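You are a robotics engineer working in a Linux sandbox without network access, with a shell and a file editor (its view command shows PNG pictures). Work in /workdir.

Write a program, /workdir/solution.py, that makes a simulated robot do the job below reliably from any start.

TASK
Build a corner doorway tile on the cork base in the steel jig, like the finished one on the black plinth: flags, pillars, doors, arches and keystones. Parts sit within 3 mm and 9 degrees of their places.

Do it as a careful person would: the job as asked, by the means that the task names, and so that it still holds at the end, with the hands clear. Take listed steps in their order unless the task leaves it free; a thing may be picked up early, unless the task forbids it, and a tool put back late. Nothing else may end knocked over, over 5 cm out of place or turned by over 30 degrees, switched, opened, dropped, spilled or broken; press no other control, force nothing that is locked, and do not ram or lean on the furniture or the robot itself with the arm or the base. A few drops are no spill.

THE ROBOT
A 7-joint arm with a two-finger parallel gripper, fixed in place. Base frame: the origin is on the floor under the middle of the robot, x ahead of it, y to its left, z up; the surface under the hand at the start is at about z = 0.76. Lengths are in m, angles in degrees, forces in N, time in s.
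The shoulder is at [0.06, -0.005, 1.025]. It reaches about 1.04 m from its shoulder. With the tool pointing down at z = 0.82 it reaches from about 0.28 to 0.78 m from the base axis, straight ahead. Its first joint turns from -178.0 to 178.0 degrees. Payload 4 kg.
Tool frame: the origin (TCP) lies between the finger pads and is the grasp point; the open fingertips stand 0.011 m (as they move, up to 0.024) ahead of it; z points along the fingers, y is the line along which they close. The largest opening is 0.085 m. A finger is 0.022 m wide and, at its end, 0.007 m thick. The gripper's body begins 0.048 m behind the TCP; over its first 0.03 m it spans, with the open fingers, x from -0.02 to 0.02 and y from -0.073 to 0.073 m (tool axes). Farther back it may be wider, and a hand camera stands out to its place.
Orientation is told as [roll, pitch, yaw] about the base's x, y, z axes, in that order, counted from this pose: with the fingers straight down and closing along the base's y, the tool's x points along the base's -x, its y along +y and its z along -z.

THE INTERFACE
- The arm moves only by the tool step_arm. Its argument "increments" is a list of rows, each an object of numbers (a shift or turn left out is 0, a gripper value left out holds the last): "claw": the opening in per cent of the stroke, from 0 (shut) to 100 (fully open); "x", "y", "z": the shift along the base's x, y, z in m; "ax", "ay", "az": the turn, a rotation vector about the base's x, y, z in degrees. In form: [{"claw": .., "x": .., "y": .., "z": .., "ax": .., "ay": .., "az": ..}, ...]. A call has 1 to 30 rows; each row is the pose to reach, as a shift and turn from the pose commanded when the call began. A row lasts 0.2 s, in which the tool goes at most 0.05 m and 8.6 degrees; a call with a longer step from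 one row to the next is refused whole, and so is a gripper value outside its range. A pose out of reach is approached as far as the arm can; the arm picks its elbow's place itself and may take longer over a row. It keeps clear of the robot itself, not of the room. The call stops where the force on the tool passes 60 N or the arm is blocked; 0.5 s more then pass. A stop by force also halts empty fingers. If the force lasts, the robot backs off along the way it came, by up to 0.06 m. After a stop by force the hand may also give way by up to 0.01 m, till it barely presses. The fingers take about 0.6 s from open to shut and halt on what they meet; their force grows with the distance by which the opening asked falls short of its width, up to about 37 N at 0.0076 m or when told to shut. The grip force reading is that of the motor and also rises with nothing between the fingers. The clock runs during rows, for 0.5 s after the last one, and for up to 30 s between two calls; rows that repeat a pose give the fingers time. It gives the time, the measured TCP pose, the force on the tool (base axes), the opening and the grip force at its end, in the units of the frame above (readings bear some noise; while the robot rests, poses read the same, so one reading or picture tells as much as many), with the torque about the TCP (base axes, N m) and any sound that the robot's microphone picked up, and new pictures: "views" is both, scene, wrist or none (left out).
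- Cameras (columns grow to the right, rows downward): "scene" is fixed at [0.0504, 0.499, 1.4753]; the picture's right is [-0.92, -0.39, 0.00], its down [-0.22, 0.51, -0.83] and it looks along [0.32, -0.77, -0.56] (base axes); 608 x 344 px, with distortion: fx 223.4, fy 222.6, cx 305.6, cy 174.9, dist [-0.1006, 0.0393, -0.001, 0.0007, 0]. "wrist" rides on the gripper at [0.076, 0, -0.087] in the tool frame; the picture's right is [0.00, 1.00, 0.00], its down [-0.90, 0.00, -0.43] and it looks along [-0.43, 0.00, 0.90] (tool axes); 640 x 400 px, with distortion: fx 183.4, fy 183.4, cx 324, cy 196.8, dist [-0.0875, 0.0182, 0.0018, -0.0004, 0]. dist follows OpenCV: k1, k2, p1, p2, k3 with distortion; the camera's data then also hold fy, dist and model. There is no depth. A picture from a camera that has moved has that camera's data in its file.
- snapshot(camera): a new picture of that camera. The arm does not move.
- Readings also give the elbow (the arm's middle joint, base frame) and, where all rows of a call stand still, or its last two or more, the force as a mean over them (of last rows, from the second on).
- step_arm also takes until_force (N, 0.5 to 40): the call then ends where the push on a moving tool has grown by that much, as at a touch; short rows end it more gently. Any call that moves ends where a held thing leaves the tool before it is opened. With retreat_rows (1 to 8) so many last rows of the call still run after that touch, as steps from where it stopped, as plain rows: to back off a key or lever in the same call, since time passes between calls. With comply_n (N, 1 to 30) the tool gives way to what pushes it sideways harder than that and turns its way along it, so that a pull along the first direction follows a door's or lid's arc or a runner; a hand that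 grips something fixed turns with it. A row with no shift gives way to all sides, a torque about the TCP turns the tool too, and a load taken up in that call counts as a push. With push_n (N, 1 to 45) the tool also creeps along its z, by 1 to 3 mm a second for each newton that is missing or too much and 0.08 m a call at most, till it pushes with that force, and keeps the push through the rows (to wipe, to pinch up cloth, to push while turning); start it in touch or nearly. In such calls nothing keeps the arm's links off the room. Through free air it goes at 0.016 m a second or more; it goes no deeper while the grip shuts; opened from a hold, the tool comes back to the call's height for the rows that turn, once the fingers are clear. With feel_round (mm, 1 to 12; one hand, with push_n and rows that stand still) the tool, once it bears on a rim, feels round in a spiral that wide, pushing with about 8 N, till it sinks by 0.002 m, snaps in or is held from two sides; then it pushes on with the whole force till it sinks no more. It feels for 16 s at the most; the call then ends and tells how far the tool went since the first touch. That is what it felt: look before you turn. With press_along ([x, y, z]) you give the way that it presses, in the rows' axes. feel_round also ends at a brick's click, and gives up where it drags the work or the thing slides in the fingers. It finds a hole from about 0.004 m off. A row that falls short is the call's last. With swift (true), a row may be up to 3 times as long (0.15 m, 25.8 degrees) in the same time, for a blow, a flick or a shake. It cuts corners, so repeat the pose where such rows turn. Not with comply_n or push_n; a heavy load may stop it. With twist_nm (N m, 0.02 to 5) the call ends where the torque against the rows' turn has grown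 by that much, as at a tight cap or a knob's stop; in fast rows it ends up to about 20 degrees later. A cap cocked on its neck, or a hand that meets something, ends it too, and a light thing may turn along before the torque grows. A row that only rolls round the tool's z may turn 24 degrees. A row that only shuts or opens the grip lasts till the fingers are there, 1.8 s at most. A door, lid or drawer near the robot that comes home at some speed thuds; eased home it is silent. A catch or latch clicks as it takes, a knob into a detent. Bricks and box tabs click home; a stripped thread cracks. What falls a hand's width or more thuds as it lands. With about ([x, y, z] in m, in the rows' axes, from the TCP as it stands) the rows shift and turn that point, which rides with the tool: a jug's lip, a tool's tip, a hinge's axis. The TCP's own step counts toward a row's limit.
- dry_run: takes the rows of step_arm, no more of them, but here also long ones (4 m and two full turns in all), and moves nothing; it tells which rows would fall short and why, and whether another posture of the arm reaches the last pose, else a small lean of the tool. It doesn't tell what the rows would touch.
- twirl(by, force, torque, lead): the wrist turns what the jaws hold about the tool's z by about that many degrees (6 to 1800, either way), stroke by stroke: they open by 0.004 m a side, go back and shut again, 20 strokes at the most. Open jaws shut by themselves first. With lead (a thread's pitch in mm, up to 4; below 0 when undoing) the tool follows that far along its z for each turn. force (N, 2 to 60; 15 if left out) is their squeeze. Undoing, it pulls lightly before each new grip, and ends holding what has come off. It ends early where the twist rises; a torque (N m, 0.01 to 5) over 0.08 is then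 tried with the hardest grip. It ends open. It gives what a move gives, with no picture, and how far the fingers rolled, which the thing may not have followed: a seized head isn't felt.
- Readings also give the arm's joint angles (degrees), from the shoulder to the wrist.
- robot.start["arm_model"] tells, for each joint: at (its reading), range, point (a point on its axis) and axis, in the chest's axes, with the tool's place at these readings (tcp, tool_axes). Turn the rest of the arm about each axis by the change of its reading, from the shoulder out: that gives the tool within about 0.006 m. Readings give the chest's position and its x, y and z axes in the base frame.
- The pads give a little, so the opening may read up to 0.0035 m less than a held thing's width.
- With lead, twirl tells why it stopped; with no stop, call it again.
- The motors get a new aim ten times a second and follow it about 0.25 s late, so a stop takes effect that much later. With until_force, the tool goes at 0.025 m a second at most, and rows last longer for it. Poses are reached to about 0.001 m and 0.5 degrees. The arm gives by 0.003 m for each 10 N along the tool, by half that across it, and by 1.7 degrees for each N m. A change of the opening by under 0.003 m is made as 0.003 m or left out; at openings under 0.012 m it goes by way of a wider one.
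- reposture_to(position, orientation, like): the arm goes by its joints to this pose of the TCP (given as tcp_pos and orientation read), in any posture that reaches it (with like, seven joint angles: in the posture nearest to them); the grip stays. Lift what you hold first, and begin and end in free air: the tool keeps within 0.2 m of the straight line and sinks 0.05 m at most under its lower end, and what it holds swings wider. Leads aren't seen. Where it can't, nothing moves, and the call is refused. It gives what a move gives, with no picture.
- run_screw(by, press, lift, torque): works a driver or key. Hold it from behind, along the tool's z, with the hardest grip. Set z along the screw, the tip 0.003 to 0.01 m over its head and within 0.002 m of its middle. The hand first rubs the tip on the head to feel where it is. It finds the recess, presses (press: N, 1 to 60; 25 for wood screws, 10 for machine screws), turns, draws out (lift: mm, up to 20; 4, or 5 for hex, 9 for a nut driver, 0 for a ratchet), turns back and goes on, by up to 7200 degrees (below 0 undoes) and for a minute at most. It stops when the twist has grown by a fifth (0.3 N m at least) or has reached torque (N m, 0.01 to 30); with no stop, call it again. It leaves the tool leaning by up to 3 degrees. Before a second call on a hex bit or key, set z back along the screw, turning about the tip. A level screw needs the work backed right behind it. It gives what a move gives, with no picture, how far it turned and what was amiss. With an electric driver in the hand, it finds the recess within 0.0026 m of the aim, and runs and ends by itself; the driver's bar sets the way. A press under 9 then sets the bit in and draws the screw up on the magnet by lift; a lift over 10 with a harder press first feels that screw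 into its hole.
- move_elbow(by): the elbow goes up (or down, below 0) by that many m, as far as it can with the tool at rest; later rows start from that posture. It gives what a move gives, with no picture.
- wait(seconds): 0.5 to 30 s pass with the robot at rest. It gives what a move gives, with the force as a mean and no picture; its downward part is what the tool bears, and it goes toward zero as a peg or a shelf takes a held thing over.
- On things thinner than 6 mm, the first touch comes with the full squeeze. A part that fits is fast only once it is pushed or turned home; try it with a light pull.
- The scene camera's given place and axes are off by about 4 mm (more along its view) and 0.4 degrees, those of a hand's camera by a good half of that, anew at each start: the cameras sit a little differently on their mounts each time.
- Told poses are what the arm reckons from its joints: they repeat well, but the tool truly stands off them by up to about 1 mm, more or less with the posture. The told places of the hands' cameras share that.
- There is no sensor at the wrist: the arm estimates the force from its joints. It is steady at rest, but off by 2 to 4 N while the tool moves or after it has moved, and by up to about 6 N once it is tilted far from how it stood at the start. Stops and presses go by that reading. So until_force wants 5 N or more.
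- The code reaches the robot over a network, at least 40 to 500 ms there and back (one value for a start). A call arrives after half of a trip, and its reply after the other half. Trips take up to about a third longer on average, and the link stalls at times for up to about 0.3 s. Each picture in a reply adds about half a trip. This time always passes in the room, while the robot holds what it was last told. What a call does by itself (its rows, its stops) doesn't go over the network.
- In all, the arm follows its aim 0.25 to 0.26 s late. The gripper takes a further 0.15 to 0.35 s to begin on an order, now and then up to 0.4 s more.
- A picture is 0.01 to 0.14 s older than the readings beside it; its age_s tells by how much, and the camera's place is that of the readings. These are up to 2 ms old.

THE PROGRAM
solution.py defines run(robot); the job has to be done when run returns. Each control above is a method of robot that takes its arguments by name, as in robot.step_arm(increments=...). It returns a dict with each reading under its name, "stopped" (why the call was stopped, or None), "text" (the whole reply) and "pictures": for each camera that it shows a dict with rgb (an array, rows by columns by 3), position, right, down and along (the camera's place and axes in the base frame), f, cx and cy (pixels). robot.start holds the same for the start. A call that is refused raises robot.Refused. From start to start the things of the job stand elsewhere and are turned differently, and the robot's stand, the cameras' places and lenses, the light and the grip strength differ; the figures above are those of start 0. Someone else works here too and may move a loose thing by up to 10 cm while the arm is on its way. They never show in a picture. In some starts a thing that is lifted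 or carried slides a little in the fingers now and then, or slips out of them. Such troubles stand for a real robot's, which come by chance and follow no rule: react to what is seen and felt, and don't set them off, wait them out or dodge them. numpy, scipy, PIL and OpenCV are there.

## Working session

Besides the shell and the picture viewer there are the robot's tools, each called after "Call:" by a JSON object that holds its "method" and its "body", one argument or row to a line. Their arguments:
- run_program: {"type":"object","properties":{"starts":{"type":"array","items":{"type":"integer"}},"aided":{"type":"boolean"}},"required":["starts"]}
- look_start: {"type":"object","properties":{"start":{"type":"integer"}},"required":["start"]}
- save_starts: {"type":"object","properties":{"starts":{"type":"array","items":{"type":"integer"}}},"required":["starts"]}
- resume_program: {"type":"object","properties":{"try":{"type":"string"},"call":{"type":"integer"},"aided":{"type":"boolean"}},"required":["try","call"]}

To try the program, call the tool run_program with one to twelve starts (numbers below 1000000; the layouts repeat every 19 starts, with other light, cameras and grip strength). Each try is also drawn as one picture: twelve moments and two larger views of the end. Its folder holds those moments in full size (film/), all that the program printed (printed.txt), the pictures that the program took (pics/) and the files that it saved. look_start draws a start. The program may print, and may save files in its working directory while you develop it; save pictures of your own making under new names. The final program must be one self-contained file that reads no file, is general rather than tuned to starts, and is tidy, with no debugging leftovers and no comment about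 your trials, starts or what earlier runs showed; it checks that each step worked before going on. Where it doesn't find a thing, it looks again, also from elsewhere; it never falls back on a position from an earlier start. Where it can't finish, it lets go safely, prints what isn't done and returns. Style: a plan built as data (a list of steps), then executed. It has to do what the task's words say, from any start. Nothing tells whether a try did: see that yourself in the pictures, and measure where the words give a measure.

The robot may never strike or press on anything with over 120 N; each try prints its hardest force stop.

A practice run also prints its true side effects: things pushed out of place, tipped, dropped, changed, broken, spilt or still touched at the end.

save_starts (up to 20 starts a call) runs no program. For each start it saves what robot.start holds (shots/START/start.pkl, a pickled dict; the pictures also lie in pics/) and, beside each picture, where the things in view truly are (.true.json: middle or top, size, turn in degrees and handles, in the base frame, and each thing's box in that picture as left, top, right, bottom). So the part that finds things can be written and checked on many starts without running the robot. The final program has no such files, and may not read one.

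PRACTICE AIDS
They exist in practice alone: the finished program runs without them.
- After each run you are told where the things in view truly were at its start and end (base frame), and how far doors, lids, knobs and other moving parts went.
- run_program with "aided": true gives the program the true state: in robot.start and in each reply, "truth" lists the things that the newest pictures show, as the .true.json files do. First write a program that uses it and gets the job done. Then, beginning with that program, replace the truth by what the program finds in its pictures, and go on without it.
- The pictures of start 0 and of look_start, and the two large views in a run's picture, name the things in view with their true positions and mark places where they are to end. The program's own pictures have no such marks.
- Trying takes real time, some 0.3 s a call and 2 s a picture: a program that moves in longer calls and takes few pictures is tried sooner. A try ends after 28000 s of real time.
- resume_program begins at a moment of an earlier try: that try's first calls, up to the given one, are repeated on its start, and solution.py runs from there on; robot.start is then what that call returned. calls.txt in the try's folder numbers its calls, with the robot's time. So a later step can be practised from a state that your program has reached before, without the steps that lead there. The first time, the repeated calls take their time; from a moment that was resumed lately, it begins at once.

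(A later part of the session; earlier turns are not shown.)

```bash
cd /workdir; cat src/h_job.py
```

```text
# ---------------------------------------------------------------- doing the job

# (turn of the hand, TCP offset along and across, TCP height above the table) for the views of the jig
CALIBRATION_VIEWS = [(45, -10, 0, 140), (135, -10, 0, 140), (90, -76, 60, 190), (-90, -76, 60, 190),
                     (-135, -10, 0, 140), (-45, -10, 0, 140), (0, -76, 0, 140)]
# (camera's place in the jig's frame, TCP height above the table) for the views of the bench
SURVEY_VIEWS = ([(x, -100, 165) for x in range(-270, 381, 130)] + [(x, 90, 165) for x in range(380, -271, -130)]
                + [(-190, 0, 260), (60, 0, 260), (310, 0, 260)])
# (straight to the seat?, room beside each pad, room round the hand, leeway on the height of unknown things), best first
WAYS_TO_CHOOSE = [(True, 7, 4, 12), (True, 4, 2, 24), (False, 7, 4, 12), (False, 4, 2, 24), (True, 2.5, 0, 36), (False, 2.5, 0, 36)]


class Job:
    def __init__(self, robot):
        self.arm, self.bench, self.frame = Arm(robot), None, None
        self.held = self.grasp = None
        self.failed, self.stocked = [], False

    # ---- looking

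    def locate_jig(self):
        arm, first = self.arm, heading(self.arm.pose.p - SHOULDER)
        for swing in (0, -40, 40, -80, 80):
            bearing = np.clip(first + swing, -160, 160)
            arm.reposture(Pose(at_height(SHOULDER + rz(bearing) @ X * 450, TABLE + 290), facing(bearing)))
            found = find_jig(arm.look())
            if found.quality > 0.3:
                arm.move(arm.over(found.body.centre, heading(found.body.centre - SHOULDER), TABLE + 220))
                picture = arm.look()
                found = find_jig(picture)
                if found.quality > 0.5:
                    return found.body, picture
        raise Stuck('the jig is not in sight')

    def measure_jig(self):
        """Find the jig, calibrate the camera on it, and tell by the pegs which way it faces."""
        jig, picture = self.locate_jig()
        pictures, bearing = [picture], heading(jig.centre - SHOULDER)
        for roll, along, across, height in CALIBRATION_VIEWS:
            pose = Pose(at_height(jig.centre + rz(bearing + roll) @ [along, across, 0], TABLE + height), facing(bearing + roll))
            self.arm.move(within_reach(pose))
            pictures.append(self.arm.look())
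        jig = calibrate(self.arm.camera, jig, pictures)
        turned = [jig.at(jig.pose @ level_pose(0, 0, 0, yaw)) for yaw in (0, 90, 180, 270)]
        jig = max((refine(body, pictures, [], ON_TABLE, (), 1.0) for body in turned), key=merit).body
        return calibrate(self.arm.camera, jig, pictures), pictures

    def look_from(self, point, bearing, distance, height):
        eye, wrist = point + distance * rz(bearing) @ X, posture(self.arm.pose)[6]
        poses = [Pose(at_height(eye - facing(yaw) @ self.arm.camera.mount.p, height), facing(yaw)) for yaw in bearing + np.arange(-90, 91, 45)]
        self.glide(within_reach(min(poses, key=lambda pose: min(strain(pose), 5 + abs(posture(pose)[6]) / 50) + abs(posture(pose)[6] - wrist) / 200)), 85)
        return self.arm.look()

    def look_round(self, point):
        outward = heading(point - SHOULDER)
        return [self.look_from(point, outward + bearing, 65, point[2] + 80) for bearing in (-135, -45, 45, 135)]

    def rise_to_overview(self):
        pose = self.arm.over(self.frame.p, heading(self.frame.R[:, 1]), TABLE + 220)
        self.glide(pose, 85)
        if abs(self.arm.joints[2]) > 20:
            self.arm.reposture(self.arm.pose)

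    def sweep(self):
        self.rise_to_overview()
        pictures = []
        for x, y, height in SURVEY_VIEWS:
            self.arm.move(self.arm.over(self.frame.apply(np.array([x, y, 0])), heading(self.frame.R[:, 1]), TABLE + height))
            pictures.append(self.arm.look())
        return pictures

    def survey(self):
        """Look the whole bench over, and find every part that is not yet in its place."""
        pictures = []
        if self.bench is None:
            jig, pictures = self.measure_jig()
            self.bench, self.frame = Bench(jig), jig.pose
        bench, sweep = self.bench, self.sweep()
        pictures += sweep
        if bench.chart is None:
            bench.chart = Chart(self.frame.p, pictures)
        else:
            self.relocate_jig(pictures)
            bench.review(pictures)
        if self.stocked:
            self.find_strays(pictures)
        else:
            self.find_stock(pictures)
            bench.chart.first_views, bench.chart.first_known = sweep, bench.bodies()
        bench.chart.carve(pictures, bench.bodies())

    def find_stock(self, pictures):
        bench = self.bench
        for body in bench.take_stock(pictures)[:20]:
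            if body.kind in bench.missing() and bench.is_free(body.centre):
                close = self.look_round(body.centre)
                bench.admit(bench.upright_at(body.centre, 16, lambda size: True, close))
                bench.find_doors(close)
        self.stocked = not bench.missing()

    def find_strays(self, pictures):
        """Look for missing parts wherever something new shows, on the table first and then on the jig."""
        bench = self.bench
        bench.find_doors(pictures)
        if not bench.missing():
            return
        places = bench.chart.suspects(pictures, bench.bodies())
        bench.chart.carve(pictures, bench.bodies())
        for place in places + [bench.jig.centre + 10 * UP]:
            if bench.missing() and bench.is_free(place):
                finds = [found for found in bench.lying_at(place, pictures) if is_sure(found, -0.1)]
                if not finds:
                    close = self.look_round(place)
                    if length((place - bench.jig.centre)[:2]) < 60:
                        bench.review_seats(close)
                    finds = bench.lying_at(place, close) + bench.tumbled_at(place, close)
                bench.admit(found for found in finds if not bench.chart.is_old(found))
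                bench.find_doors(pictures)

    def relocate_jig(self, pictures):
        bench = self.bench
        bench.jig = lying('jig', bench.jig.pose.R, bench.jig.centre)
        try:
            bench.refit_jig(nearest_views(pictures, bench.jig.centre), freedom=ON_TABLE)
        except Surprise:
            guesses = [lying('jig', rz(yaw) @ bench.jig.pose.R, bench.jig.centre) for yaw in range(-40, 41, 8)]
            guess, _ = match(guesses, shifts_within(120, 4), nearest_views(pictures, bench.jig.centre), [], 4.0)[0]
            bench.jig = refine(guess, nearest_views(pictures, guess.centre), [], ON_TABLE, (5, 4, 3, 2), 2.0).body
            bench.refit_jig(nearest_views(pictures, guess.centre), freedom=ON_TABLE)

    # ---- moving

    def glide(self, goal, opening):
        """Take the empty hand to a pose, or as low over it as is safe."""
        start = self.arm.pose
        if self.bench.chart is None:
            return self.arm.move(goal, opening=opening)
        terrain = Terrain(self.bench.chart, self.bench.bodies(), 6)
        points = np.vstack([hand_points(round(width)) for width in (opening, self.arm.opening)])
        way = terrain.passage(start, goal, np.array([start.p, goal.p]), points, 12)
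        way = [within_reach(pose) for pose in way]
        if length(way[0].p - start.p) > 1:
            self.arm.move(way[0], pace=20)
        self.arm.move(*way[3:-1:3], way[-1], opening=opening)

    def carry(self, goal, margin=12):
        """Bring what is held over a pose of the tool, low over the table and round what stands on it."""
        start, terrain = self.arm.pose, Terrain(self.bench.chart, self.bench.bodies(), 4)
        points = np.vstack([hand_points(round(self.grasp.width)), self.held.pose.apply(self.held.shape.skin[::5])])
        radius = max(np.linalg.norm((self.held.corners @ pose.R.T)[:, :2], axis=1).max() for pose in (start, goal)) + 8
        level = Pose(at_height(goal.p, min(goal.p[2], start.p[2])), goal.R)
        for track in (terrain.route(start.p, goal.p, radius), np.array([start.p, goal.p])):
            way = terrain.passage(Pose(at_height(start.p, level.p[2]), start.R), level, track, points, margin)
            if strain(*way) < math.inf:
                break
        self.arm.move(*way[:-1:3], way[-1], pace=20)
        self.check_grip()

    # ---- handling parts

    def check_grip(self):
        if abs(self.arm.opening - self.grasp.width) > 3.2:
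            raise Surprise(f'the {self.held.kind} is not in the fingers as it should be')

    def take(self, part, grasp):
        arm, bench = self.arm, self.bench
        tool = part.pose @ grasp.tool
        inward = way_in(tool)
        above = part.corners[:, 2].max() + 12 - tool.apply(hand_points(round(grasp.opening)))[:, 2].min()
        ready = tool.shifted(above / inward[2] * inward)
        plumb = aligning(tool.R[:, 2], -UP) @ tool.R
        overhead = Pose(at_height(part.centre - plumb @ Camera.mount.p, part.corners[:, 2].max() + 45), plumb)
        aside = 60 * plumb[:, 1]
        pictures = []
        self.failed.append(tool)
        for pose in map(within_reach, (overhead.shifted(aside), overhead.shifted(-aside), ready)):
            if strain(pose) < math.inf:
                self.glide(pose, grasp.opening)
                pictures.append(arm.look())
        found = bench.reconsider(part, nearest_views(pictures, part.centre))
        if not is_sure(found, 0.15):
            raise Surprise(f'the {part.kind} is not where it was')
        bench.replace(part, found.body)
        if found.body.kind != part.kind or length(found.body.centre - part.centre) > 4 or length(turn_between(part.pose.R, found.body.pose.R)) > 8:
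            self.failed.pop()
            return False
        part, tool = found.body, found.body.pose @ grasp.tool
        arm.settle(tool.shifted((above - 6) / inward[2] * inward))
        if arm.move(tool, pace=5, guard=7):
            if length(arm.pose.p - tool.p) > 2.5:
                raise Surprise(f'the fingers met something at the {part.kind}')
            arm.rise(0.7)
        arm.grip(0)
        hold = arm.pose.inverse() @ part.pose
        R = aligning(hold.R @ grasp.tool.R[:, 1], Y) @ hold.R
        self.grasp, self.held = grasp, part.at(Pose(hold.apply(part.shape.centre) * [1, 0, 1] - R @ part.shape.centre, R))
        try:
            self.check_grip()
        except Surprise:
            self.release()
            raise
        self.failed.pop()
        bench.replace(part)
        return True

    def in_hand(self):
        return self.held.at(self.arm.pose @ self.held.pose)

    def measure_hold(self, picture):
        self.check_grip()
        tool = self.arm.pose
        pivot = tool.apply(UP * (tip_ahead(self.grasp.width) - (3 if self.held.kind in FLAGS else 10)))
        part = as_held(self.in_hand(), pivot, way_in(tool), picture, self.bench.bodies())
        self.held = part.at(tool.inverse() @ part.pose)

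    def release(self):
        arm, part = self.arm, self.in_hand()
        arm.grip(min(self.grasp.opening, max(self.grasp.width, arm.opening) + 8))
        self.held = None
        depth = part.corners[:, 2].max() - arm.pose.apply(hand_points(round(arm.opening)))[:, 2].min()
        arm.move(arm.pose.shifted(-way_in(arm.pose) * (max(depth, 0) + 12)), pace=10)

    def insert(self, step):
        """Lower the held part onto its seat, feeling it in where it catches; False if it has to be taken anew."""
        arm, bench = self.arm, self.bench
        for spiral in (1.5, 2.0, 2.5):
            self.carry(bench.seat(step).pose @ self.held.pose.inverse(), 12 if step.kind in FLAGS else 18)
            picture = arm.look()
            bench.refit_jig([picture], [self.in_hand()])
            self.measure_hold(picture)
            seat = bench.seat(step)
            goal = seat.pose @ self.held.pose.inverse()
            if angle_between(goal.R[:, 2], -UP) > 9:
                return False
            arm.settle(goal.shifted((self.in_hand().centre - seat.centre)[2] * UP))
            arm.move(arm.pose.shifted((goal.p[2] - 2.5 - arm.pose.p[2]) * UP), pace=5, guard=6)
            self.check_grip()
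            if arm.pose.p[2] - goal.p[2] > step.drop:
                arm.feel_in(spiral)
                self.check_grip()
            off = arm.pose.p - goal.p
            if off[2] < max(step.drop + 0.7, 3.5) and length(off[:2]) < 3.5:
                self.release()
                return True
            arm.rise(10)
        return False

    def leads_on(self, part, step, terrain):
        """Whether a part that lay so could go to its seat, or be turned a quarter nearer to upright."""
        if part.tilt < 0.1:
            return bool(seating_grasp(part, step, self.bench.seat(step), self.bench.jig.centre, terrain, 7, []))
        nearer = itertools.takewhile(lambda way: quarters(way[1]) < quarters(part.pose.R[2]), ways_to_take(part, terrain, 7, []))
        return any(angle_between(grasp.tool.R[:, 2], -up) < 63 for grasp, up in nearer)

    def free_spot(self, part, start, grasp, up, terrain, step):
        """Where to put a part down with a side up, from the tool's pose that holds it, so that it can be taken again."""
        chart, bench, hold = self.bench.chart, self.bench, part.pose.inverse() @ start
        room, edge = (chart.CELL * ndimage.distance_transform_edt(mask)[::15, ::15] for mask in (terrain.heights <= TABLE, chart.table))
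        places = chart.places(*np.indices(chart.table.shape)[:, ::15, ::15])
        out, way = (np.linalg.norm((places - point)[..., :2], axis=-1) for point in (SHOULDER, part.centre))
        way = way + np.linalg.norm((places - bench.jig.centre)[..., :2], axis=-1)
        cost = way / 10 + np.maximum(0, 75 - room) + np.maximum(0, 100 - edge) + np.maximum(0, np.abs(out - 520) - 90)
        cost[(room < part.shape.radius + 8) | (edge < 50)] = np.inf
        for index in np.argsort(cost, axis=None)[:min(60, np.isfinite(cost).sum())]:
            targets = resting(part.kind, places.reshape(-1, 3)[index], [up], 20)
            tools = [target.pose @ hold for target in targets]
            costs = [strain(tool, tool.shifted(60 * UP)) + abs(posture(tool)[6] - posture(start)[6]) / 400 for tool in tools]
            for k in np.argsort(costs)[:np.isfinite(costs).sum()]:
                lift = max(2, TABLE + 1 - tools[k].apply(hand_points(round(grasp.opening)))[:, 2].min())
                if lift < 8 and terrain.admits(tools[k].shifted(lift * UP), grasp) and (step is None or (
                        strain(*between(start.shifted(30 * UP), tools[k].shifted(30 * UP), 40)) < math.inf
                        and self.leads_on(targets[k], step, terrain))):
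                    return targets[k]
        return None

    def set_down(self, target, blind=False):
        arm = self.arm
        self.carry(target.pose @ self.held.pose.inverse(), 40 if blind else 14)
        if not blind:
            self.measure_hold(arm.look())
        goal = target.pose @ self.held.pose.inverse()
        arm.move(Pose(at_height(goal.p, max(arm.pose.p[2], goal.p[2] + 8)), goal.R), pace=20)
        arm.move(goal.shifted(-(15 if blind else 6) * UP), pace=5, guard=5)
        self.check_grip()
        self.release()
        self.bench.loose.append(target)

    def put_aside(self, step=None):
        """Put the held part down on a clear spot, as nearly as can be the way up that it is."""
        part, terrain = self.in_hand(), Terrain(self.bench.chart, self.bench.bodies(), 4)
        ups = [up for up in part.shape.rests if angle_between(part.pose.R @ up, UP) < 60]
        for up, then in itertools.product(sorted(ups, key=lambda up: -up @ part.pose.R[2]), (step, None)):
            target = self.free_spot(part, self.arm.pose, self.grasp, up, terrain, then)
            if target is not None:
                return self.set_down(target, blind=step is None)
        self.arm.move(self.arm.pose.shifted((TABLE - part.corners[:, 2].min()) * UP), pace=5, guard=5)
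        self.release()

    def let_go(self):
        """Free the hand and raise it."""
        if self.held is not None and self.arm.opening > 2.5:
            self.grasp = self.grasp._replace(width=self.arm.opening)
            self.put_aside()
        self.held = None
        self.arm.rise(max(1, TABLE + 130 - self.arm.pose.p[2]))

    def choose(self, step):
        """A part for a step, its grasp, and where it has to be put down first if it can't go straight in."""
        bench, seat = self.bench, self.bench.seat(step)
        parts = sorted((body for body in bench.loose if body.kind == step.kind), key=lambda body: length(body.centre - bench.jig.centre))
        if not parts:
            raise Surprise(f'no {step.kind} is in sight')
        if length((parts[0].centre - bench.jig.centre)[:2]) < 70:
            parts = parts[:1]
        for (straight_in, slack, margin, leeway), part in itertools.product(WAYS_TO_CHOOSE, parts):
            terrain, ground = (Terrain(bench.chart, bench.bodies(but=part), *room) for room in ((margin, leeway), (4, 0)))
            if straight_in:
                direct = part.tilt < 0.1 and seating_grasp(part, step, seat, bench.jig.centre, terrain, slack, self.failed)
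                if direct:
                    return part, *direct, None
                continue
            for grasp, up in ways_to_take(part, terrain, slack, self.failed, 14 / slack):
                target = self.free_spot(part, part.pose @ grasp.tool, grasp, up, ground, step)
                if target is not None:
                    return part, part, grasp, target
        if not self.failed:
            raise Stuck(f'the {step.kind} lies where the fingers cannot take it')
        self.failed.clear()
        return self.choose(step)

    def press(self, step):
        """Push a part that hangs above its seat home with the shut fingers."""
        seat = self.bench.seat(step)
        spot = seat.pose.apply(np.array([*PRESS_POINTS.get(step.kind, (0, 0)), seat.shape.high[2]]))
        tool = min((Pose(spot + tip_ahead(0) * UP, seat.pose.R @ facing(yaw)) for yaw in (0, 180)), key=strain)
        self.glide(tool.shifted(20 * UP), 0)
        self.arm.move(tool.shifted(-3 * UP), pace=5, guard=12)
        self.arm.rise(20)

    def confirm(self, step):
        """See that the part sits in its place, and that nothing else has moved."""
        bench, seat = self.bench, self.bench.seat(step)
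        bench.built.append(step)
        for presses_left in (2, 1, 0):
            views = [self.look_from(seat.centre, heading(bench.jig.pose.R[:, 0]) + bearing, 70, seat.centre[2] + 70) for bearing in (-90, 0)]
            bench.refit_jig(views)
            found, off, askew = bench.misplacement(step, views)
            rise = (found.body.centre - bench.seat(step).centre)[2]
            if not (presses_left and is_sure(found, 0.3) and off < 6 and rise > 1.3):
                break
            self.press(step)
        if not is_sure(found, 0.3) or off > 2.6 or askew > 8:
            bench.built.remove(step)
            raise Surprise(f'the {step.name} does not sit right')
        self.failed.clear()
        if not self.left_to_do():
            return self.inspect()
        self.rise_to_overview()
        picture = self.arm.look()
        if not all(bench.is_seen(body, picture) for body in bench.loose):
            raise Surprise('a loose part has moved')

    def inspect(self):
        """Look the finished tile over from all sides."""
        views = self.look_round(self.bench.jig.centre + 50 * UP)
        self.bench.refit_jig(views)
        self.bench.review_seats(views)
        if self.left_to_do():
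            raise Surprise('a part has left its place')

    def attempt(self, step):
        known, part, grasp, target = self.choose(step)
        self.bench.replace(known, part)
        if not self.take(part, grasp):
            return
        if target is not None:
            self.set_down(target)
        elif self.insert(step):
            self.confirm(step)
        else:
            self.put_aside(step)

    def left_to_do(self):
        return [step for step in PLAN if self.bench is None or step not in self.bench.built]

    def build(self):
        attempts, unsure = Counter(), True
        while self.left_to_do():
            step = self.left_to_do()[0]
            attempts[step] += 1
            if attempts[step] > 16:
                raise Stuck(f'the {step.name} failed again and again')
            try:
                if unsure:
                    self.let_go()
                    self.survey()
                    unsure = False
                else:
                    self.attempt(step)
            except (Surprise, self.arm.robot.Refused) as what:
                print(f'{step.name}: {what}')
                unsure = True


def run(robot):
    job = Job(robot)
    try:
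        job.build()
    except Exception as why:
        print(f'Stopped: {why}.')
    for _ in range(3):
        try:
            job.let_go()
            break
        except (Surprise, robot.Refused) as what:
            print(f'Letting go: {what}')
    undone = [step.name for step in job.left_to_do()]
    print('Not done: ' + ', '.join(undone) if undone else 'The tile is built.')
```

```bash
cd /workdir; cat dev/harness.py; cat dev/ed.py; cat dev/build.sh; cat dev/rep.py; cat dev/v6.py; ls runs | tail -20
```

```text
# ======== dev harness
import pickle, time, traceback, os
cv2.setNumThreads(1)
np.set_printoptions(precision=1, suppress=True, linewidth=200)
KIND={'holed floor flag':'holed flag','plain floor flag':'plain flag','corner pillar':'pillar','door jamb':'jamb','plank door':'door','stone arch':'arch','ochre keystone':'keystone','steel tile jig':'jig','slotted parts holder':'holder'}
LOG=[]; EV=[]; ST={'t':0,'n':0,'truth':None}; DIAG=[]
def say(*a): DIAG.append(f"[{ST['n']} {ST['t']:.0f}s] "+' '.join(map(str,a)))
_print=print
def print(*a): say('##',*a); _print(f"[{ST['n']}]",*[str(x)[:110] for x in a])
class Spy:
    def __init__(s,r): s.r=r; s.start=r.start; s.Refused=r.Refused; LOG.append(('start',{},r.start))
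    def __getattr__(s,name):
        def call(**kw):
            r=getattr(s.r,name)(**kw); ST['n']+=1; ST['t']=r.get('time_s',ST['t']); LOG.append((name,kw,r))
            if r.get('truth'): ST['truth']=r['truth']
            if r.get('sound'): say('sound',r['sound'])
            return r
        return call
def state(job):
    b=job.bench
    return dict(jig=tuple(b.jig.pose),loose=[(x.kind,tuple(x.pose)) for x in b.loose],built=[PLAN.index(s) for s in b.built],
                held=job.held and (job.held.kind,tuple(job.held.pose)),cam=(job.arm.camera.error,job.arm.camera.blur),n=ST['n']) if b else None
def vs_truth(body):
    c=[t for t in ST['truth'] or [] if KIND.get(t['name'])==body.kind]
    if not c: return ''
    t=min(c,key=lambda t:length(np.array(t['centre'])*1000-body.centre))
    return f"truth d {np.array(t['centre'])*1000-body.centre} yaw {wrap(t['yaw']-heading(body.pose.R[:,0])):.1f} tilt {t['tilt']}"
def wrapm(cls,name,after):
    f=getattr(cls,name)
    def g(self,*a,**k):
        t0=time.process_time(); r=f(self,*a,**k); after(self,r,time.process_time()-t0,*a,**k); return r
    setattr(cls,name,g)
LAST={}
_fit=fit
def fit(*a):
    LAST['fit']=r=_fit(*a); return r
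def jf(job,body): return job.bench.jig.pose.inverse().apply(body.centre).round()
JOB=[]
def a_survey(job,r,dt):
    say('survey',f'{dt:.0f}s cpu','missing',job.bench.missing(),'built',len(job.bench.built),'cam',job.arm.camera.error*[1,1,1,57,57,57],f'{job.arm.camera.blur:.2f}',[(b.kind[:3],*map(int,jf(job,b)),round(b.tilt)) for b in job.bench.loose if b.tilt>.1]); EV.append(('survey',state(job)))
wrapm(Job,'survey',a_survey)
wrapm(Job,'choose',lambda job,r,dt,step: say('==',step.name,f'{dt:.1f}s','at',jf(job,r[1]),f'r {length((r[1].centre-SHOULDER)[:2]):.0f}','up',r[1].pose.R[2],'slack',r[2].slack,'direct' if r[3] is None else f"turn: close {r[2].tool.R[:,1]} slants {angle_between((r[1].pose@r[2].tool).R[:,2],-UP):.0f} {angle_between((r[3].pose@r[2].tool).R[:,2],-UP):.0f} -> up {r[3].pose.R[2]} at {jf(job,r[3])}"))
wrapm(Bench,'reconsider',lambda b,r,dt,body,views: ST.get('taking') and (say('  examine',f'q {r.quality:.2f} moved',r.body.centre-body.centre,f'{length(turn_between(body.pose.R,r.body.pose.R)):.1f}',vs_truth(r.body)),EV.append(('examine',state(JOB[0]),(r.body.kind,tuple(r.body.pose))))))
wrapm(Job,'take',lambda job,r,dt,part,grasp: r and say('  took',f'w {job.arm.opening:.1f}','hold-nominal',job.held.centre-grasp.tool.inverse().apply(part.shape.centre)))
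_take=Job.take
def take(job,*a):
    ST['taking']=1
    try:
        r=_take(job,*a)
        if r: EV.append(('took',state(job)))
        return r
    finally: ST['taking']=0
Job.take=take
wrapm(Chart,'suspects',lambda c,r,dt,*a: say('  suspects',*[JOB[0].bench.jig.pose.inverse().apply(p).round() for p in r]))
wrapm(Job,'press',lambda job,r,dt,step: say('  PRESS'))
wrapm(Job,'insert',lambda job,r,dt,step: r or print('regrasp',step.name))
LIMIT={'real':1800,'surveys':8}
_sv=Job.survey
def survey(job):
    ST['surveys']=ST.get('surveys',0)+1
    if ST['surveys']>LIMIT['surveys'] or time.time()-ST['t0']>LIMIT['real']: raise Stuck('DEV LIMIT')
    _sv(job)
Job.survey=survey
_rj=Bench.refit_jig
def refit_jig(b,*a,**k):
    j=b.jig
    try: _rj(b,*a,**k)
    finally: say('  jig',f"q {LAST['fit'].quality:.2f}",b.jig.pose.p-j.pose.p,f'{turn_between(j.pose.R,b.jig.pose.R)[2]:.1f} z {b.jig.pose.p[2]-TABLE:.1f}')
Bench.refit_jig=refit_jig
_mh=Job.measure_hold
def measure_hold(job,p):
    h=job.held; st=state(job); LAST['like']=[]
    try: _mh(job,p)
    finally:
        step=job.left_to_do()[0]
        say('  hold','same' if length(job.held.pose.p-h.pose.p)<.01 else 'CHANGED',(job.held.pose.p-h.pose.p)[[0,2]],f'{turn_between(h.pose.R,job.held.pose.R)[1]:.1f}','to seat',job.in_hand().centre-job.bench.seat(step).centre,vs_truth(job.in_hand())); EV.append(('hold',st,state(job)))
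Job.measure_hold=measure_hold
_fi=Arm.feel_in
def feel_in(arm,w):
    p,t=arm.pose.p,ST['t']; job=JOB[0]; d=job.in_hand().centre-job.bench.seat(job.left_to_do()[0]).centre; _fi(arm,w); say('  FEEL',w,'from',d,'went',arm.pose.R.T@(arm.pose.p-p),f"{ST['t']-t:.0f}s")
Arm.feel_in=feel_in
wrapm(Bench,'misplacement',lambda b,r,dt,step,views: (say('  sits',step.name,f'q {r[0].quality:.2f}',b.jig.pose.R.T@(r[0].body.centre-b.seat(step).centre),f'{r[2]:.1f}',vs_truth(b.seat(step)) if len(views)==2 else ''),EV.append(('sits',state(JOB[0]),PLAN.index(step),len(views)))))
_id=identify
def identify(guesses,*a,**k):
    r=_id(guesses,*a,**k)
    if len(guesses)>16 and r.quality>.25 and ST['surveys']>1: say('    id',r.body.kind,f'q {r.quality:.2f} g {r.gain:.0f}',jf(JOB[0],r.body),r.body.pose.R[2])
    return r
_build=Job.build
def build(job):
    try: _build(job)
    except Stuck: raise
    except Exception: _print(traceback.format_exc()[-1200:]); say(traceback.format_exc()); raise
Job.build=build
_init=Job.__init__
def init(job,robot): JOB[:]=[job]; _init(job,robot)
Job.__init__=init
_run=run
def run(robot):
    ST['t0']=t0=time.time(); say(os.getcwd(),list(robot.start))
    try: _run(Spy(robot))
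    except Exception: _print(traceback.format_exc()[-1500:]); say(traceback.format_exc())
    finally:
        _print(f"calls {ST['n']} sim {ST['t']:.0f}s real {time.time()-t0:.0f}s cpu {time.process_time():.0f}s feels {sum('FEEL' in d for d in DIAG)}")
        if not os.environ.get('REPLAY'):
            pickle.dump((LOG,EV),open('log.pkl','wb')); open('diag.txt','w').write('\n'.join(DIAG)+'\n')
def sub(p,a,b):
    p='/workdir/'+p; s=open(p).read(); assert s.count(a)==1,(p,a,s.count(a)); open(p,'w').write(s.replace(a,b))
def between(p,a,b,new):
    p='/workdir/'+p; s=open(p).read(); i=s.index(a); j=s.index(b,i) if b else len(s); open(p,'w').write(s[:i]+new+s[j:])
A,B,C,D,E,F,G,H=('src/'+n+'.py' for n in 'a_geometry b_shapes c_vision d_search e_arm f_grasps g_bench h_job'.split())
#!/bin/bash
# build.sh [extra dev files...]
cd /workdir; cat src/*.py "$@" > solution.py; python3 -c "import ast;ast.parse(open('solution.py').read())"; wc solution.py
"""Load a harness log."""
import sys,os,glob,pickle,time
for f in sorted(glob.glob('/workdir/src/*.py')): exec(compile(open(f).read(),f,'exec'))
_l=open('/workdir/dev/lib.py').read(); exec(_l[_l.index('cv2.setNumThreads'):])
class Run:
    def __init__(s,name):
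        s.log,s.ev=pickle.load(open(glob.glob(f'/workdir/runs/{name}/log.pkl')[0],'rb'))
        r=s.log[0][2]; s.cam=Camera()
        st=[e[1] for e in s.ev if e[1]]
        if st: s.cam.error,s.cam.blur=st[0]['cam']
    def opening(s,n): return next(s.log[k][2]['grip_width'] for k in range(n,-1,-1) if 'grip_width' in s.log[k][2])*1000
    def pic(s,n): return Picture(s.log[n][2]['pictures']['wrist'],s.cam,s.opening(n))
    def truth(s,n): return s.log[n][2].get('truth',[])
    def pics(s,a,b): return [k for k in range(a,min(b,len(s.log))) if 'wrist' in (s.log[k][2].get('pictures') or {})]
def bench_of(st):
    b=Bench(Body('jig',Pose(*st['jig']))); b.loose=[Body(k,Pose(*p)) for k,p in st['loose']]; b.built=[PLAN[k] for k in st['built']]; return b
LIB=1
exec(open('/workdir/dev/resurvey.py').read())
ims=[]
for name in sys.argv[1:]:
    R=Run(name); S,first,pics,b=start(R); b0=bench_of(S[0]); b0.loose=[x for x in b0.loose if x.kind!='door']; holder=b0.holders()[0]; T=true_parts(R,first)
    for side in (-21,21):
        door=Body('door',holder.pose@level_pose(0,side,5,0)); V=nearest_views(pics,door.centre)
        g,share=match([door],np.outer(np.arange(-9,10),holder.pose.R[:,0]),V[:3],b0.bodies(),1.6)[0]
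        f=refine(door,V,b0.bodies(),ON_TABLE,(3,2,1,1,.5,0,0)); no=refine(door.at(door.pose@level_pose(0,-side*.9,0,0)),V,b0.bodies(),ON_TABLE,(3,2,1,1,.5,0,0))
        print(name,side,f'share {share:.2f}',holder.pose.inverse().apply(g.centre),report(f,T,b),f'| none {no.quality:.2f}'); b0.loose.append(f.body)
        if '300' in name or '303' in name: ims+=[show(Crop(v,door.centre,50,.8,b0.bodies()[:-1]),[f.body],2) for v in V[:2]]
if ims: tile(ims,2)
012_start114
012_start115
013_start200
013_start202
014_start100
014_start107
014_start200
014_start202
015_start100
015_start107
015_start200
015_start202
015_start209
015_start213
016_start300
016_start301
016_start302
016_start303
016_start304
016_start305
```

```bash
cd /workdir; cp -r src src_bak2; cat dev/resurvey.py; cat dev/seats.py; cat dev/seats2.py; grep -n "survey\|##" runs/016_start30[0134]/diag.txt | cut -c1-220
```

```text
"""resurvey.py RUN [k...]: replay the first survey and later ones from a harness log."""
exec(open('/workdir/dev/rep.py').read())
def sweep_of(R,first,end):
    c=[n for n in R.pics(0,end+1)]; P=lambda n:told_pose(R.log[n][2]['pictures']['wrist']).p
    for i in range(len(c)-15,-1,-1):
        if all(length(P(a)-P(b))<6 for a,b in zip(c[i:i+15],first)): return c[i:i+15],c[i+15:]
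def true_parts(R,ns):
    return {(KIND[t['name']],tuple(t['centre']),t['tilt']) for n in ns for t in R.truth(n) if t['name'] in KIND}
def report(f,T,b):
    t=min([t for t in T if t[0]==f.body.kind] or [('',(0,0,0),0)],key=lambda t:length(np.array(t[1])*1000-f.body.centre))
    return f"{f.body.kind} q {f.quality:.2f} at {b.jig.pose.inverse().apply(f.body.centre).round()} up {f.body.pose.R[2]} tilt {f.body.tilt:.0f}/{t[2]} err {length(np.array(t[1])*1000-f.body.centre):.1f}"
def start(R):
    S=[e[1] for e in R.ev if e[0]=='survey']; allp=R.pics(1,S[0]['n']+1)
    k=next(i for i in range(len(allp)) if i>=7 and abs(R.pic(allp[i]).tool.p[2]-925)<4); first=allp[k:k+15]
    pics=[R.pic(n) for n in allp[k-8:k+15]]; b=Bench(Body('jig',Pose(*S[0]['jig']))); b.chart=Chart(b.jig.pose.p,pics)
    return S,first,pics,b
if not globals().get('LIB'):
    R=Run(sys.argv[1]); S,first,pics,b=start(R); ks=[int(k) for k in sys.argv[2:]]
    if 0 in ks:
        T=true_parts(R,first); adm=b.admit
        def admit(fs):
            for f in sorted(fs,key=lambda f:-f.quality):
                if f.quality>.3 and b.is_free(f.body.centre): print('  ',report(f,T,b))
            adm(fs)
        b.admit=admit; t=time.time(); b.take_stock(pics); print('missing',b.missing(),time.time()-t)
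    chart=b.chart; b0=bench_of(S[0]); chart.first_views=[R.pic(n) for n in first]; chart.first_known=b0.bodies(); chart.carve(pics,b0.bodies())
    for k in ks:
        if k==0: continue
        ns,close=sweep_of(R,first,S[k]['n']); pics=[R.pic(n) for n in ns]; T=true_parts(R,ns)
        b=bench_of(S[k]); b.chart=chart; prev=bench_of(S[k-1])
        b.loose=[x for x in b.loose if any(o.kind==x.kind and length(o.centre-x.centre)<4 for o in prev.loose) and any(length(np.array(t[1])*1000-x.centre)<6 for t in T)]
        print('survey',k,'missing',b.missing(),[(t[0],b.jig.pose.inverse().apply(np.array(t[1])*1000).round(),t[2]) for t in T if t[0]!='jig' and all(length(np.array(t[1])*1000-x.centre)>4 for x in b.bodies())])
        t=time.time()
        for place in chart.suspects(pics,b.bodies()):
            print(' suspect',b.jig.pose.inverse().apply(place).round(),f'{time.time()-t:.0f}s')
            cl=[R.pic(n) for n in close]
            for f in b.lying_at(place,pics+cl)+(b.tumbled_at(place,pics+cl) if os.environ.get('TUMBLE') else []): print('    ',report(f,T,b))
"""seat checks on logs: true seats and simulated errors"""
exec(open('/workdir/dev/rep.py').read())
rng=np.random.default_rng(0); rows=[]
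for name in sys.argv[2:]:
    R=Run(name); done=set(); built=set()
    for e in R.ev:
        if e[0]!='sits': continue
        st,k,nv=e[1:]; n=st['n']; b=bench_of(st); step=PLAN[k]; ns=R.pics(0,n+1)
        if nv==2 and k in st['built']: built.add(k)
        if k not in built or set(st['built'])!=built: continue
        gaps=ns[-1]-ns[-15]; mode='confirm' if nv==2 else 'sweep' if abs(R.pic(ns[-1]).tool.p[2]-1020)<8 else 'round'
        if (k,mode,len(built)) in done: continue
        done.add((k,mode,len(built)))
        V=nearest_views([R.pic(m) for m in ns[-{'confirm':2,'sweep':15,'round':4}[mode]:]],b.seat(step).centre)
        seat=b.seat(step); crops=[Crop(v,seat.centre,seat.shape.radius+12,.8,b.bodies(but=step)) for v in V]
        def test(s):
            still=fit([s],crops,ANY_WAY,()); f=fit([s],crops,ANY_WAY,(1.5,1,1,.5,0,0))
            return still.quality,f.quality,length(f.body.centre-s.centre),length(turn_between(s.pose.R,f.body.pose.R))
        d=rng.normal(size=3)
        rows.append((mode,step.name,test(seat),test(seat.at(seat.pose.shifted(-3.2*UP))),test(seat.at(seat.pose.twisted(np.r_[0,0,0,unit(d)*.17],seat.centre)))))
pickle.dump(rows,open(sys.argv[1],'wb'))
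import pickle,numpy as np
rows=pickle.load(open('/tmp/s1.pkl','rb'))+pickle.load(open('/tmp/s2.pkl','rb'))
G={}
for r in rows: G.setdefault((r[0],r[1].split()[-1] if 'inner' not in r[1] else 'inner'),[]).append(r[2:])
print('n | true: still min, gain max, off max, askew max | 3.2 high: gain min/med off min/med| 10deg: gain min/med askew med')
for k in sorted(G):
    a=np.array(G[k]); g=a[:,:,1]-a[:,:,0]
    print('%-8s %-9s'%k,'%2d | %5.2f %5.2f %4.1f %4.1f | %5.2f %5.2f %4.1f %4.1f | %5.2f %5.2f %4.1f'%(len(a),a[:,0,0].min(),g[:,0].max(),a[:,0,2].max(),a[:,0,3].max(),g[:,1].min(),np.median(g[:,1]),a[:,1,2].min(),np.median(a[:,1,2]),g[:,2].min(),np.median(g[:,2]),np.median(a[:,2,3])))
runs/016_start300/diag.txt:2:[50 68s] survey 130s cpu missing ['door'] built 0 cam [ 0.8  1.7 -1.5 -0.2  0.1 -0. ] 0.95 []
runs/016_start300/diag.txt:64:[270 434s] ## second door: no door is in sight
runs/016_start300/diag.txt:75:[302 466s] survey 12s cpu missing ['door'] built 8 cam [ 0.8  1.7 -1.5 -0.2  0.1 -0. ] 0.95 []
runs/016_start300/diag.txt:76:[302 466s] ## second door: no door is in sight
runs/016_start300/diag.txt:87:[334 512s] survey 12s cpu missing ['door'] built 8 cam [ 0.8  1.7 -1.5 -0.2  0.1 -0. ] 0.95 []
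runs/016_start300/diag.txt:88:[334 512s] ## second door: no door is in sight
runs/016_start300/diag.txt:99:[367 562s] survey 12s cpu missing ['door'] built 8 cam [ 0.8  1.7 -1.5 -0.2  0.1 -0. ] 0.95 []
runs/016_start300/diag.txt:100:[367 562s] ## second door: no door is in sight
runs/016_start300/diag.txt:181:[563 879s] survey 91s cpu missing ['holed flag'] built 7 cam [ 0.8  1.7 -1.5 -0.2  0.1 -0. ] 0.95 []
runs/016_start300/diag.txt:182:[563 879s] ## first jamb flag: no holed flag is in sight
runs/016_start300/diag.txt:262:[761 1192s] survey 81s cpu missing ['holed flag'] built 7 cam [ 0.8  1.7 -1.5 -0.2  0.1 -0. ] 0.95 []
runs/016_start300/diag.txt:263:[761 1192s] ## first jamb flag: no holed flag is in sight
runs/016_start300/diag.txt:343:[959 1505s] survey 68s cpu missing ['holed flag'] built 7 cam [ 0.8  1.7 -1.5 -0.2  0.1 -0. ] 0.95 []
runs/016_start300/diag.txt:344:[959 1505s] ## first jamb flag: no holed flag is in sight
runs/016_start300/diag.txt:345:[960 1510s] ## Stopped: DEV LIMIT.
runs/016_start300/diag.txt:346:[961 1511s] ## Not done: first jamb flag, second door, first arch, second arch, first keystone, second keystone
runs/016_start301/diag.txt:2:[50 77s] survey 120s cpu missing [] built 0 cam [ 0.5  1.  -0.3 -0.2 -0.1  0.1] 1.10 []
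runs/016_start301/diag.txt:29:[144 274s] ## second jamb flag: a loose part has moved
runs/016_start301/diag.txt:37:[176 310s] survey 18s cpu missing [] built 3 cam [ 0.5  1.  -0.3 -0.2 -0.1  0.1] 1.10 []
runs/016_start301/diag.txt:136:[487 887s] ## second keystone: a part has left its place
runs/016_start301/diag.txt:197:[577 1229s] survey 431s cpu missing ['door'] built 11 cam [ 0.5  1.  -0.3 -0.2 -0.1  0.1] 1.10 [('hol', -6, 16, 18, 90)]
runs/016_start301/diag.txt:198:[577 1229s] ## Stopped: the holed flag lies where the fingers cannot take it.
runs/016_start301/diag.txt:199:[578 1261s] ## Not done: corner flag, first door
runs/016_start303/diag.txt:2:[50 70s] survey 108s cpu missing ['door'] built 0 cam [ 0.1 -2.3  1.8  0.2  0.  -0. ] 1.10 []
runs/016_start303/diag.txt:6:[62 121s] ## inner flag: stopped in row 4: the held thing left the tool; the commanded pose is now the measured one
runs/016_start303/diag.txt:59:[95 157s] survey 50s cpu missing ['door'] built 0 cam [ 0.1 -2.3  1.8  0.2  0.  -0. ] 1.10 []
runs/016_start303/diag.txt:74:[148 271s] ## first jamb flag: stopped in row 8: the held thing left the tool; the commanded pose is now the measured one
runs/016_start303/diag.txt:75:[149 273s] ## first jamb flag: the holed flag is not in the fingers as it should be
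runs/016_start303/diag.txt:86:[181 306s] survey 15s cpu missing ['door'] built 1 cam [ 0.1 -2.3  1.8  0.2  0.  -0. ] 1.10 []
runs/016_start303/diag.txt:146:[389 699s] ## second door: no door is in sight
runs/016_start303/diag.txt:226:[577 1014s] survey 82s cpu missing ['holed flag'] built 7 cam [ 0.1 -2.3  1.8  0.2  0.  -0. ] 1.10 []
runs/016_start303/diag.txt:227:[577 1014s] ## first jamb flag: no holed flag is in sight
runs/016_start303/diag.txt:319:[779 1353s] survey 86s cpu missing ['holed flag'] built 7 cam [ 0.1 -2.3  1.8  0.2  0.  -0. ] 1.10 []
runs/016_start303/diag.txt:320:[779 1353s] ## first jamb flag: no holed flag is in sight
runs/016_start303/diag.txt:412:[977 1695s] survey 87s cpu missing ['holed flag'] built 7 cam [ 0.1 -2.3  1.8  0.2  0.  -0. ] 1.10 []
runs/016_start303/diag.txt:413:[977 1695s] ## first jamb flag: no holed flag is in sight
runs/016_start303/diag.txt:414:[978 1699s] ## Stopped: DEV LIMIT.
runs/016_start303/diag.txt:415:[979 1700s] ## Not done: first jamb flag, second door, first arch, second arch, first keystone, second keystone
runs/016_start304/diag.txt:2:[50 83s] survey 186s cpu missing [] built 0 cam [1.5 0.1 3.8 0.1 0.1 0. ] 0.95 []
runs/016_start304/diag.txt:77:[323 615s] ## second door: the second door does not sit right
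runs/016_start304/diag.txt:120:[388 824s] survey 219s cpu missing [] built 9 cam [1.5 0.1 3.8 0.1 0.1 0. ] 0.95 []
runs/016_start304/diag.txt:163:[493 1015s] ## second keystone: a part has left its place
runs/016_start304/diag.txt:232:[583 1353s] survey 475s cpu missing ['holed flag', 'jamb', 'door'] built 10 cam [1.5 0.1 3.8 0.1 0.1 0. ] 0.95 []
runs/016_start304/diag.txt:233:[583 1353s] ## corner flag: no holed flag is in sight
runs/016_start304/diag.txt:234:[584 1385s] ## Stopped: DEV LIMIT.
runs/016_start304/diag.txt:235:[585 1386s] ## Not done: corner flag, first jamb, second door
```

```bash
cd /workdir; ls /tmp/s1.pkl /tmp/s2.pkl && python3 dev/seats2.py; sed -n 120,140p runs/016_start301/diag.txt | cut -c1-200; sed -n 64,100p runs/016_start304/diag.txt | cut -c1-200
```

```text
/tmp/s1.pkl
/tmp/s2.pkl
n | true: still min, gain max, off max, askew max | 3.2 high: gain min/med off min/med| 10deg: gain min/med askew med
confirm  arch       8 |  0.64  0.05  0.9  1.5 |  0.13  0.18  3.2  3.6 |  0.17  0.28  9.0
confirm  door      10 |  0.53  0.02  3.2  3.1 |  0.02  0.09  1.3  3.5 |  0.02  0.14  5.7
confirm  flag      18 |  0.71  0.07  1.0  2.5 |  0.07  0.09  2.8  3.3 |  0.05  0.13  9.3
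confirm  inner      6 |  0.76  0.05  0.7  0.7 |  0.06  0.07  2.8  2.9 |  0.05  0.15  9.7
confirm  jamb      12 |  0.59  0.04  1.1  2.5 |  0.14  0.20  2.9  3.5 |  0.20  0.32  8.5
confirm  keystone   8 |  0.75  0.05  1.2  7.0 |  0.07  0.10  3.2  3.7 |  0.06  0.08  9.6
confirm  pillar     6 |  0.58  0.08  0.8  1.1 |  0.13  0.16  2.7  2.9 |  0.30  0.51  7.6
round    arch       4 |  0.62  0.02  0.7  2.6 |  0.14  0.16  2.8  3.2 |  0.20  0.24  9.5
round    door       6 |  0.42 -0.00 10.3  5.7 | -0.06 -0.02  0.8  5.4 | -0.01  0.03  4.8
round    flag      12 |  0.62  0.01  5.9  7.8 | -0.06  0.00  0.7  2.3 | -0.03  0.03  9.6
round    inner      4 |  0.79  0.04  1.1  5.7 |  0.08  0.08  2.5  2.6 |  0.11  0.16 10.1
round    jamb       6 |  0.42  0.05  1.2  4.5 |  0.06  0.09  1.6  2.6 |  0.01  0.18  5.7
round    keystone   4 |  0.75  0.01  0.7  5.5 |  0.07  0.10  3.0  3.0 |  0.04  0.05  7.9
round    pillar     3 |  0.55  0.03  0.8  2.5 |  0.11  0.12  2.5  3.0 |  0.10  0.15  4.4
sweep    arch       1 |  0.78  0.00  0.3  1.3 |  0.20  0.20  2.9  2.9 |  0.30  0.30  9.4
sweep    door       3 |  0.06  0.23  6.4  3.3 | -0.03  0.04  0.9  2.1 |  0.08  0.09  5.5
sweep    flag       9 |  0.62  0.03  3.2 12.8 | -0.07  0.02  0.9  1.9 | -0.01  0.02  9.5
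sweep    inner      5 |  0.79  0.05  1.7  1.6 |  0.05  0.05  1.8  2.0 |  0.04  0.09  9.0
sweep    jamb       4 |  0.49  0.05  1.8  4.5 |  0.04  0.10  1.1  1.9 |  0.01  0.21  7.7
sweep    pillar     2 |  0.59  0.05  1.4  1.9 |  0.14  0.14  1.8  2.3 |  0.24  0.27  6.6
[479 874s]   jig q 0.86 [-0.4  0.4  0.2] 0.1 z -0.1
[479 874s]   sits second keystone q 0.89 [-0.1  0.6  0.4] 3.2 truth d [-0.1 -1.5  0.1] yaw 0.1 tilt 0
[487 887s]   jig q 0.86 [ 0.1  0.  -0.9] -0.0 z -1.0
[487 887s]   sits inner flag q 0.87 [ 0.4 -0.7 -0.7] 3.5 
[487 887s]   sits first jamb flag q 0.72 [ 0.2 -1.  -0.6] 7.0 
[487 887s]   sits second jamb flag q 0.73 [ 0.8 -0.  -1.5] 1.8 
[487 887s]   sits corner flag q 0.64 [-0.3 -0.1 -5.9] 2.2 
[487 887s]   sits corner pillar q 0.67 [ 0.2  0.2 -0.9] 1.7 
[487 887s]   sits first jamb q 0.53 [-0.3 -0.  -0.2] 5.8 
[487 887s]   sits second jamb q 0.55 [-0.3  0.4 -1. ] 2.5 
[487 887s]   sits first door q 0.52 [ 2.5 -3.   5.5] 2.9 
[487 887s]   sits second door q 0.57 [-0.8 -0.4 -2.1] 3.9 
[487 887s]   sits first arch q 0.67 [ 0.2  0.1 -0.5] 1.1 
[487 887s]   sits second arch q 0.74 [-0.7 -0.  -0.3] 1.0 
[487 887s]   sits first keystone q 0.80 [ 0.1 -0.6 -0.6] 1.9 
[487 887s]   sits second keystone q 0.86 [-0.7  0.5 -0.4] 2.6 
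[487 887s] ## second keystone: a part has left its place
[519 931s]   jig q 0.84 [-0.2 -0.1  0. ] -0.0 z 0.0
[519 931s]   sits inner flag q 0.86 [ 0.2 -1.  -1.4] 1.4 
[519 931s]   sits first jamb flag q 0.63 [-1.4 -0.9 -2.2] 8.8 
[519 931s]   sits second jamb flag q 0.68 [ 1.1  0.1 -2.4] 9.9 
[280 529s] == second door 0.1s at [240.  32.  35.] r 575 up [0. 0. 1.] slack 7 direct
[286 542s]   examine q 0.53 moved [-0.1 -0.8 -0. ] 2.1 truth d [-0.4  0.3  0.6] yaw 0.1 tilt 0
[292 550s]   took w 5.9 hold-nominal [-0.3  0.  -0.5]
[295 560s]   jig q 0.85 [-0.1  0.3  0.1] -0.2 z -0.2
[295 560s]   hold same [-0. -0.] 0.0 to seat [ 0.3 -0.4 92.7] truth d [ 0.7 -1.2  0.1] yaw -0.1 tilt 0
[307 582s]   jig q 0.80 [-0.2 -0.2 -0.1] 0.1 z -0.3
[307 582s]   sits second door q 0.55 [ 1.  -0.8  2.9] 2.2 truth d [ 0.2 -1.4  0.8] yaw -1.1 tilt 0
[310 589s]   PRESS
[315 598s]   jig q 0.80 [ 0.  -0.  -0.1] -0.0 z -0.3
[315 598s]   sits second door q 0.54 [ 1.1 -0.6  3. ] 2.0 truth d [ 1.2 -1.4  0.9] yaw -1.1 tilt 0
[318 605s]   PRESS
[323 615s]   jig q 0.80 [ 0.1 -0.1  0.2] -0.0 z -0.2
[323 615s]   sits second door q 0.56 [ 0.9 -0.6  2.7] 2.4 truth d [ 1.  -1.3  0.7] yaw -1.0 tilt 0
[323 615s] ## second door: the second door does not sit right
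[355 657s]   jig q 0.81 [0.1 0.4 0. ] 0.0 z 0.0
[355 657s]   sits inner flag q 0.84 [ 0.3  0.  -0.7] 1.2 
[355 657s]   sits first jamb flag q 0.64 [ 0.1 -0.7 -1.5] 12.2 
[355 657s]   sits second jamb flag q 0.61 [ 1.  -0.3 -0.8] 7.3 
[355 657s]   sits corner flag q 0.59 [ 1.1 -0.4 -0.8] 3.4 
[355 657s]   sits corner pillar q 0.59 [ 0.1 -0.5 -0.6] 0.8 
[355 657s]   sits first jamb q 0.63 [-0.2 -0.  -1.1] 2.9 
[355 657s]   sits second jamb q 0.54 [ 0.3 -0.  -0.8] 1.7 
[355 657s]   sits first door q 0.36 [ 1.5  2.  -1.5] 5.1 
[355 657s]   suspects [-2.  6. 26.] [-197.  106.    7.] [-51. -18.  12.] [ -5. -29.  24.] [-50.  26.  13.] [-3. 38. 41.]
[363 690s]   sits inner flag q 0.79 [ 0.3  0.3 -0.3] 4.3 
[363 690s]   sits first jamb flag q 0.69 [-0.4 -1.4 -1.5] 8.5 
[363 690s]   sits second jamb flag q 0.62 [1.  0.2 0.2] 2.2 
[363 690s]   sits corner flag q 0.58 [ 1.  -0.6 -1. ] 6.3 
[363 690s]   sits corner pillar q 0.55 [ 0.1 -0.2 -0.7] 0.4 
[363 690s]   sits first jamb q 0.58 [-0.1 -0.  -1. ] 1.8 
[363 690s]   sits second jamb q 0.51 [ 0.   0.5 -0.4] 3.1 
[363 690s]   sits first door q 0.53 [ 1.2  0.1 -1.5] 1.8 
[363 690s]     id holed flag q 0.39 g 1968 [18. 10. 18.] [1. 0. 0.]
[363 690s]     id holed flag q 0.49 g 2988 [18.  4. 14.] [ 0.6  0.2 -0.8]
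[363 690s]     id door q 0.42 g 1997 [-30.   4.  43.] [-0.  -0.2  1. ]
[363 690s]     id holed flag q 0.28 g 1321 [-195.  102.   18.] [0. 1. 0.]
[372 734s]     id holed flag q 0.29 g 2499 [-202.  111.   -4.] [-0.3  0.6  0.7]
```

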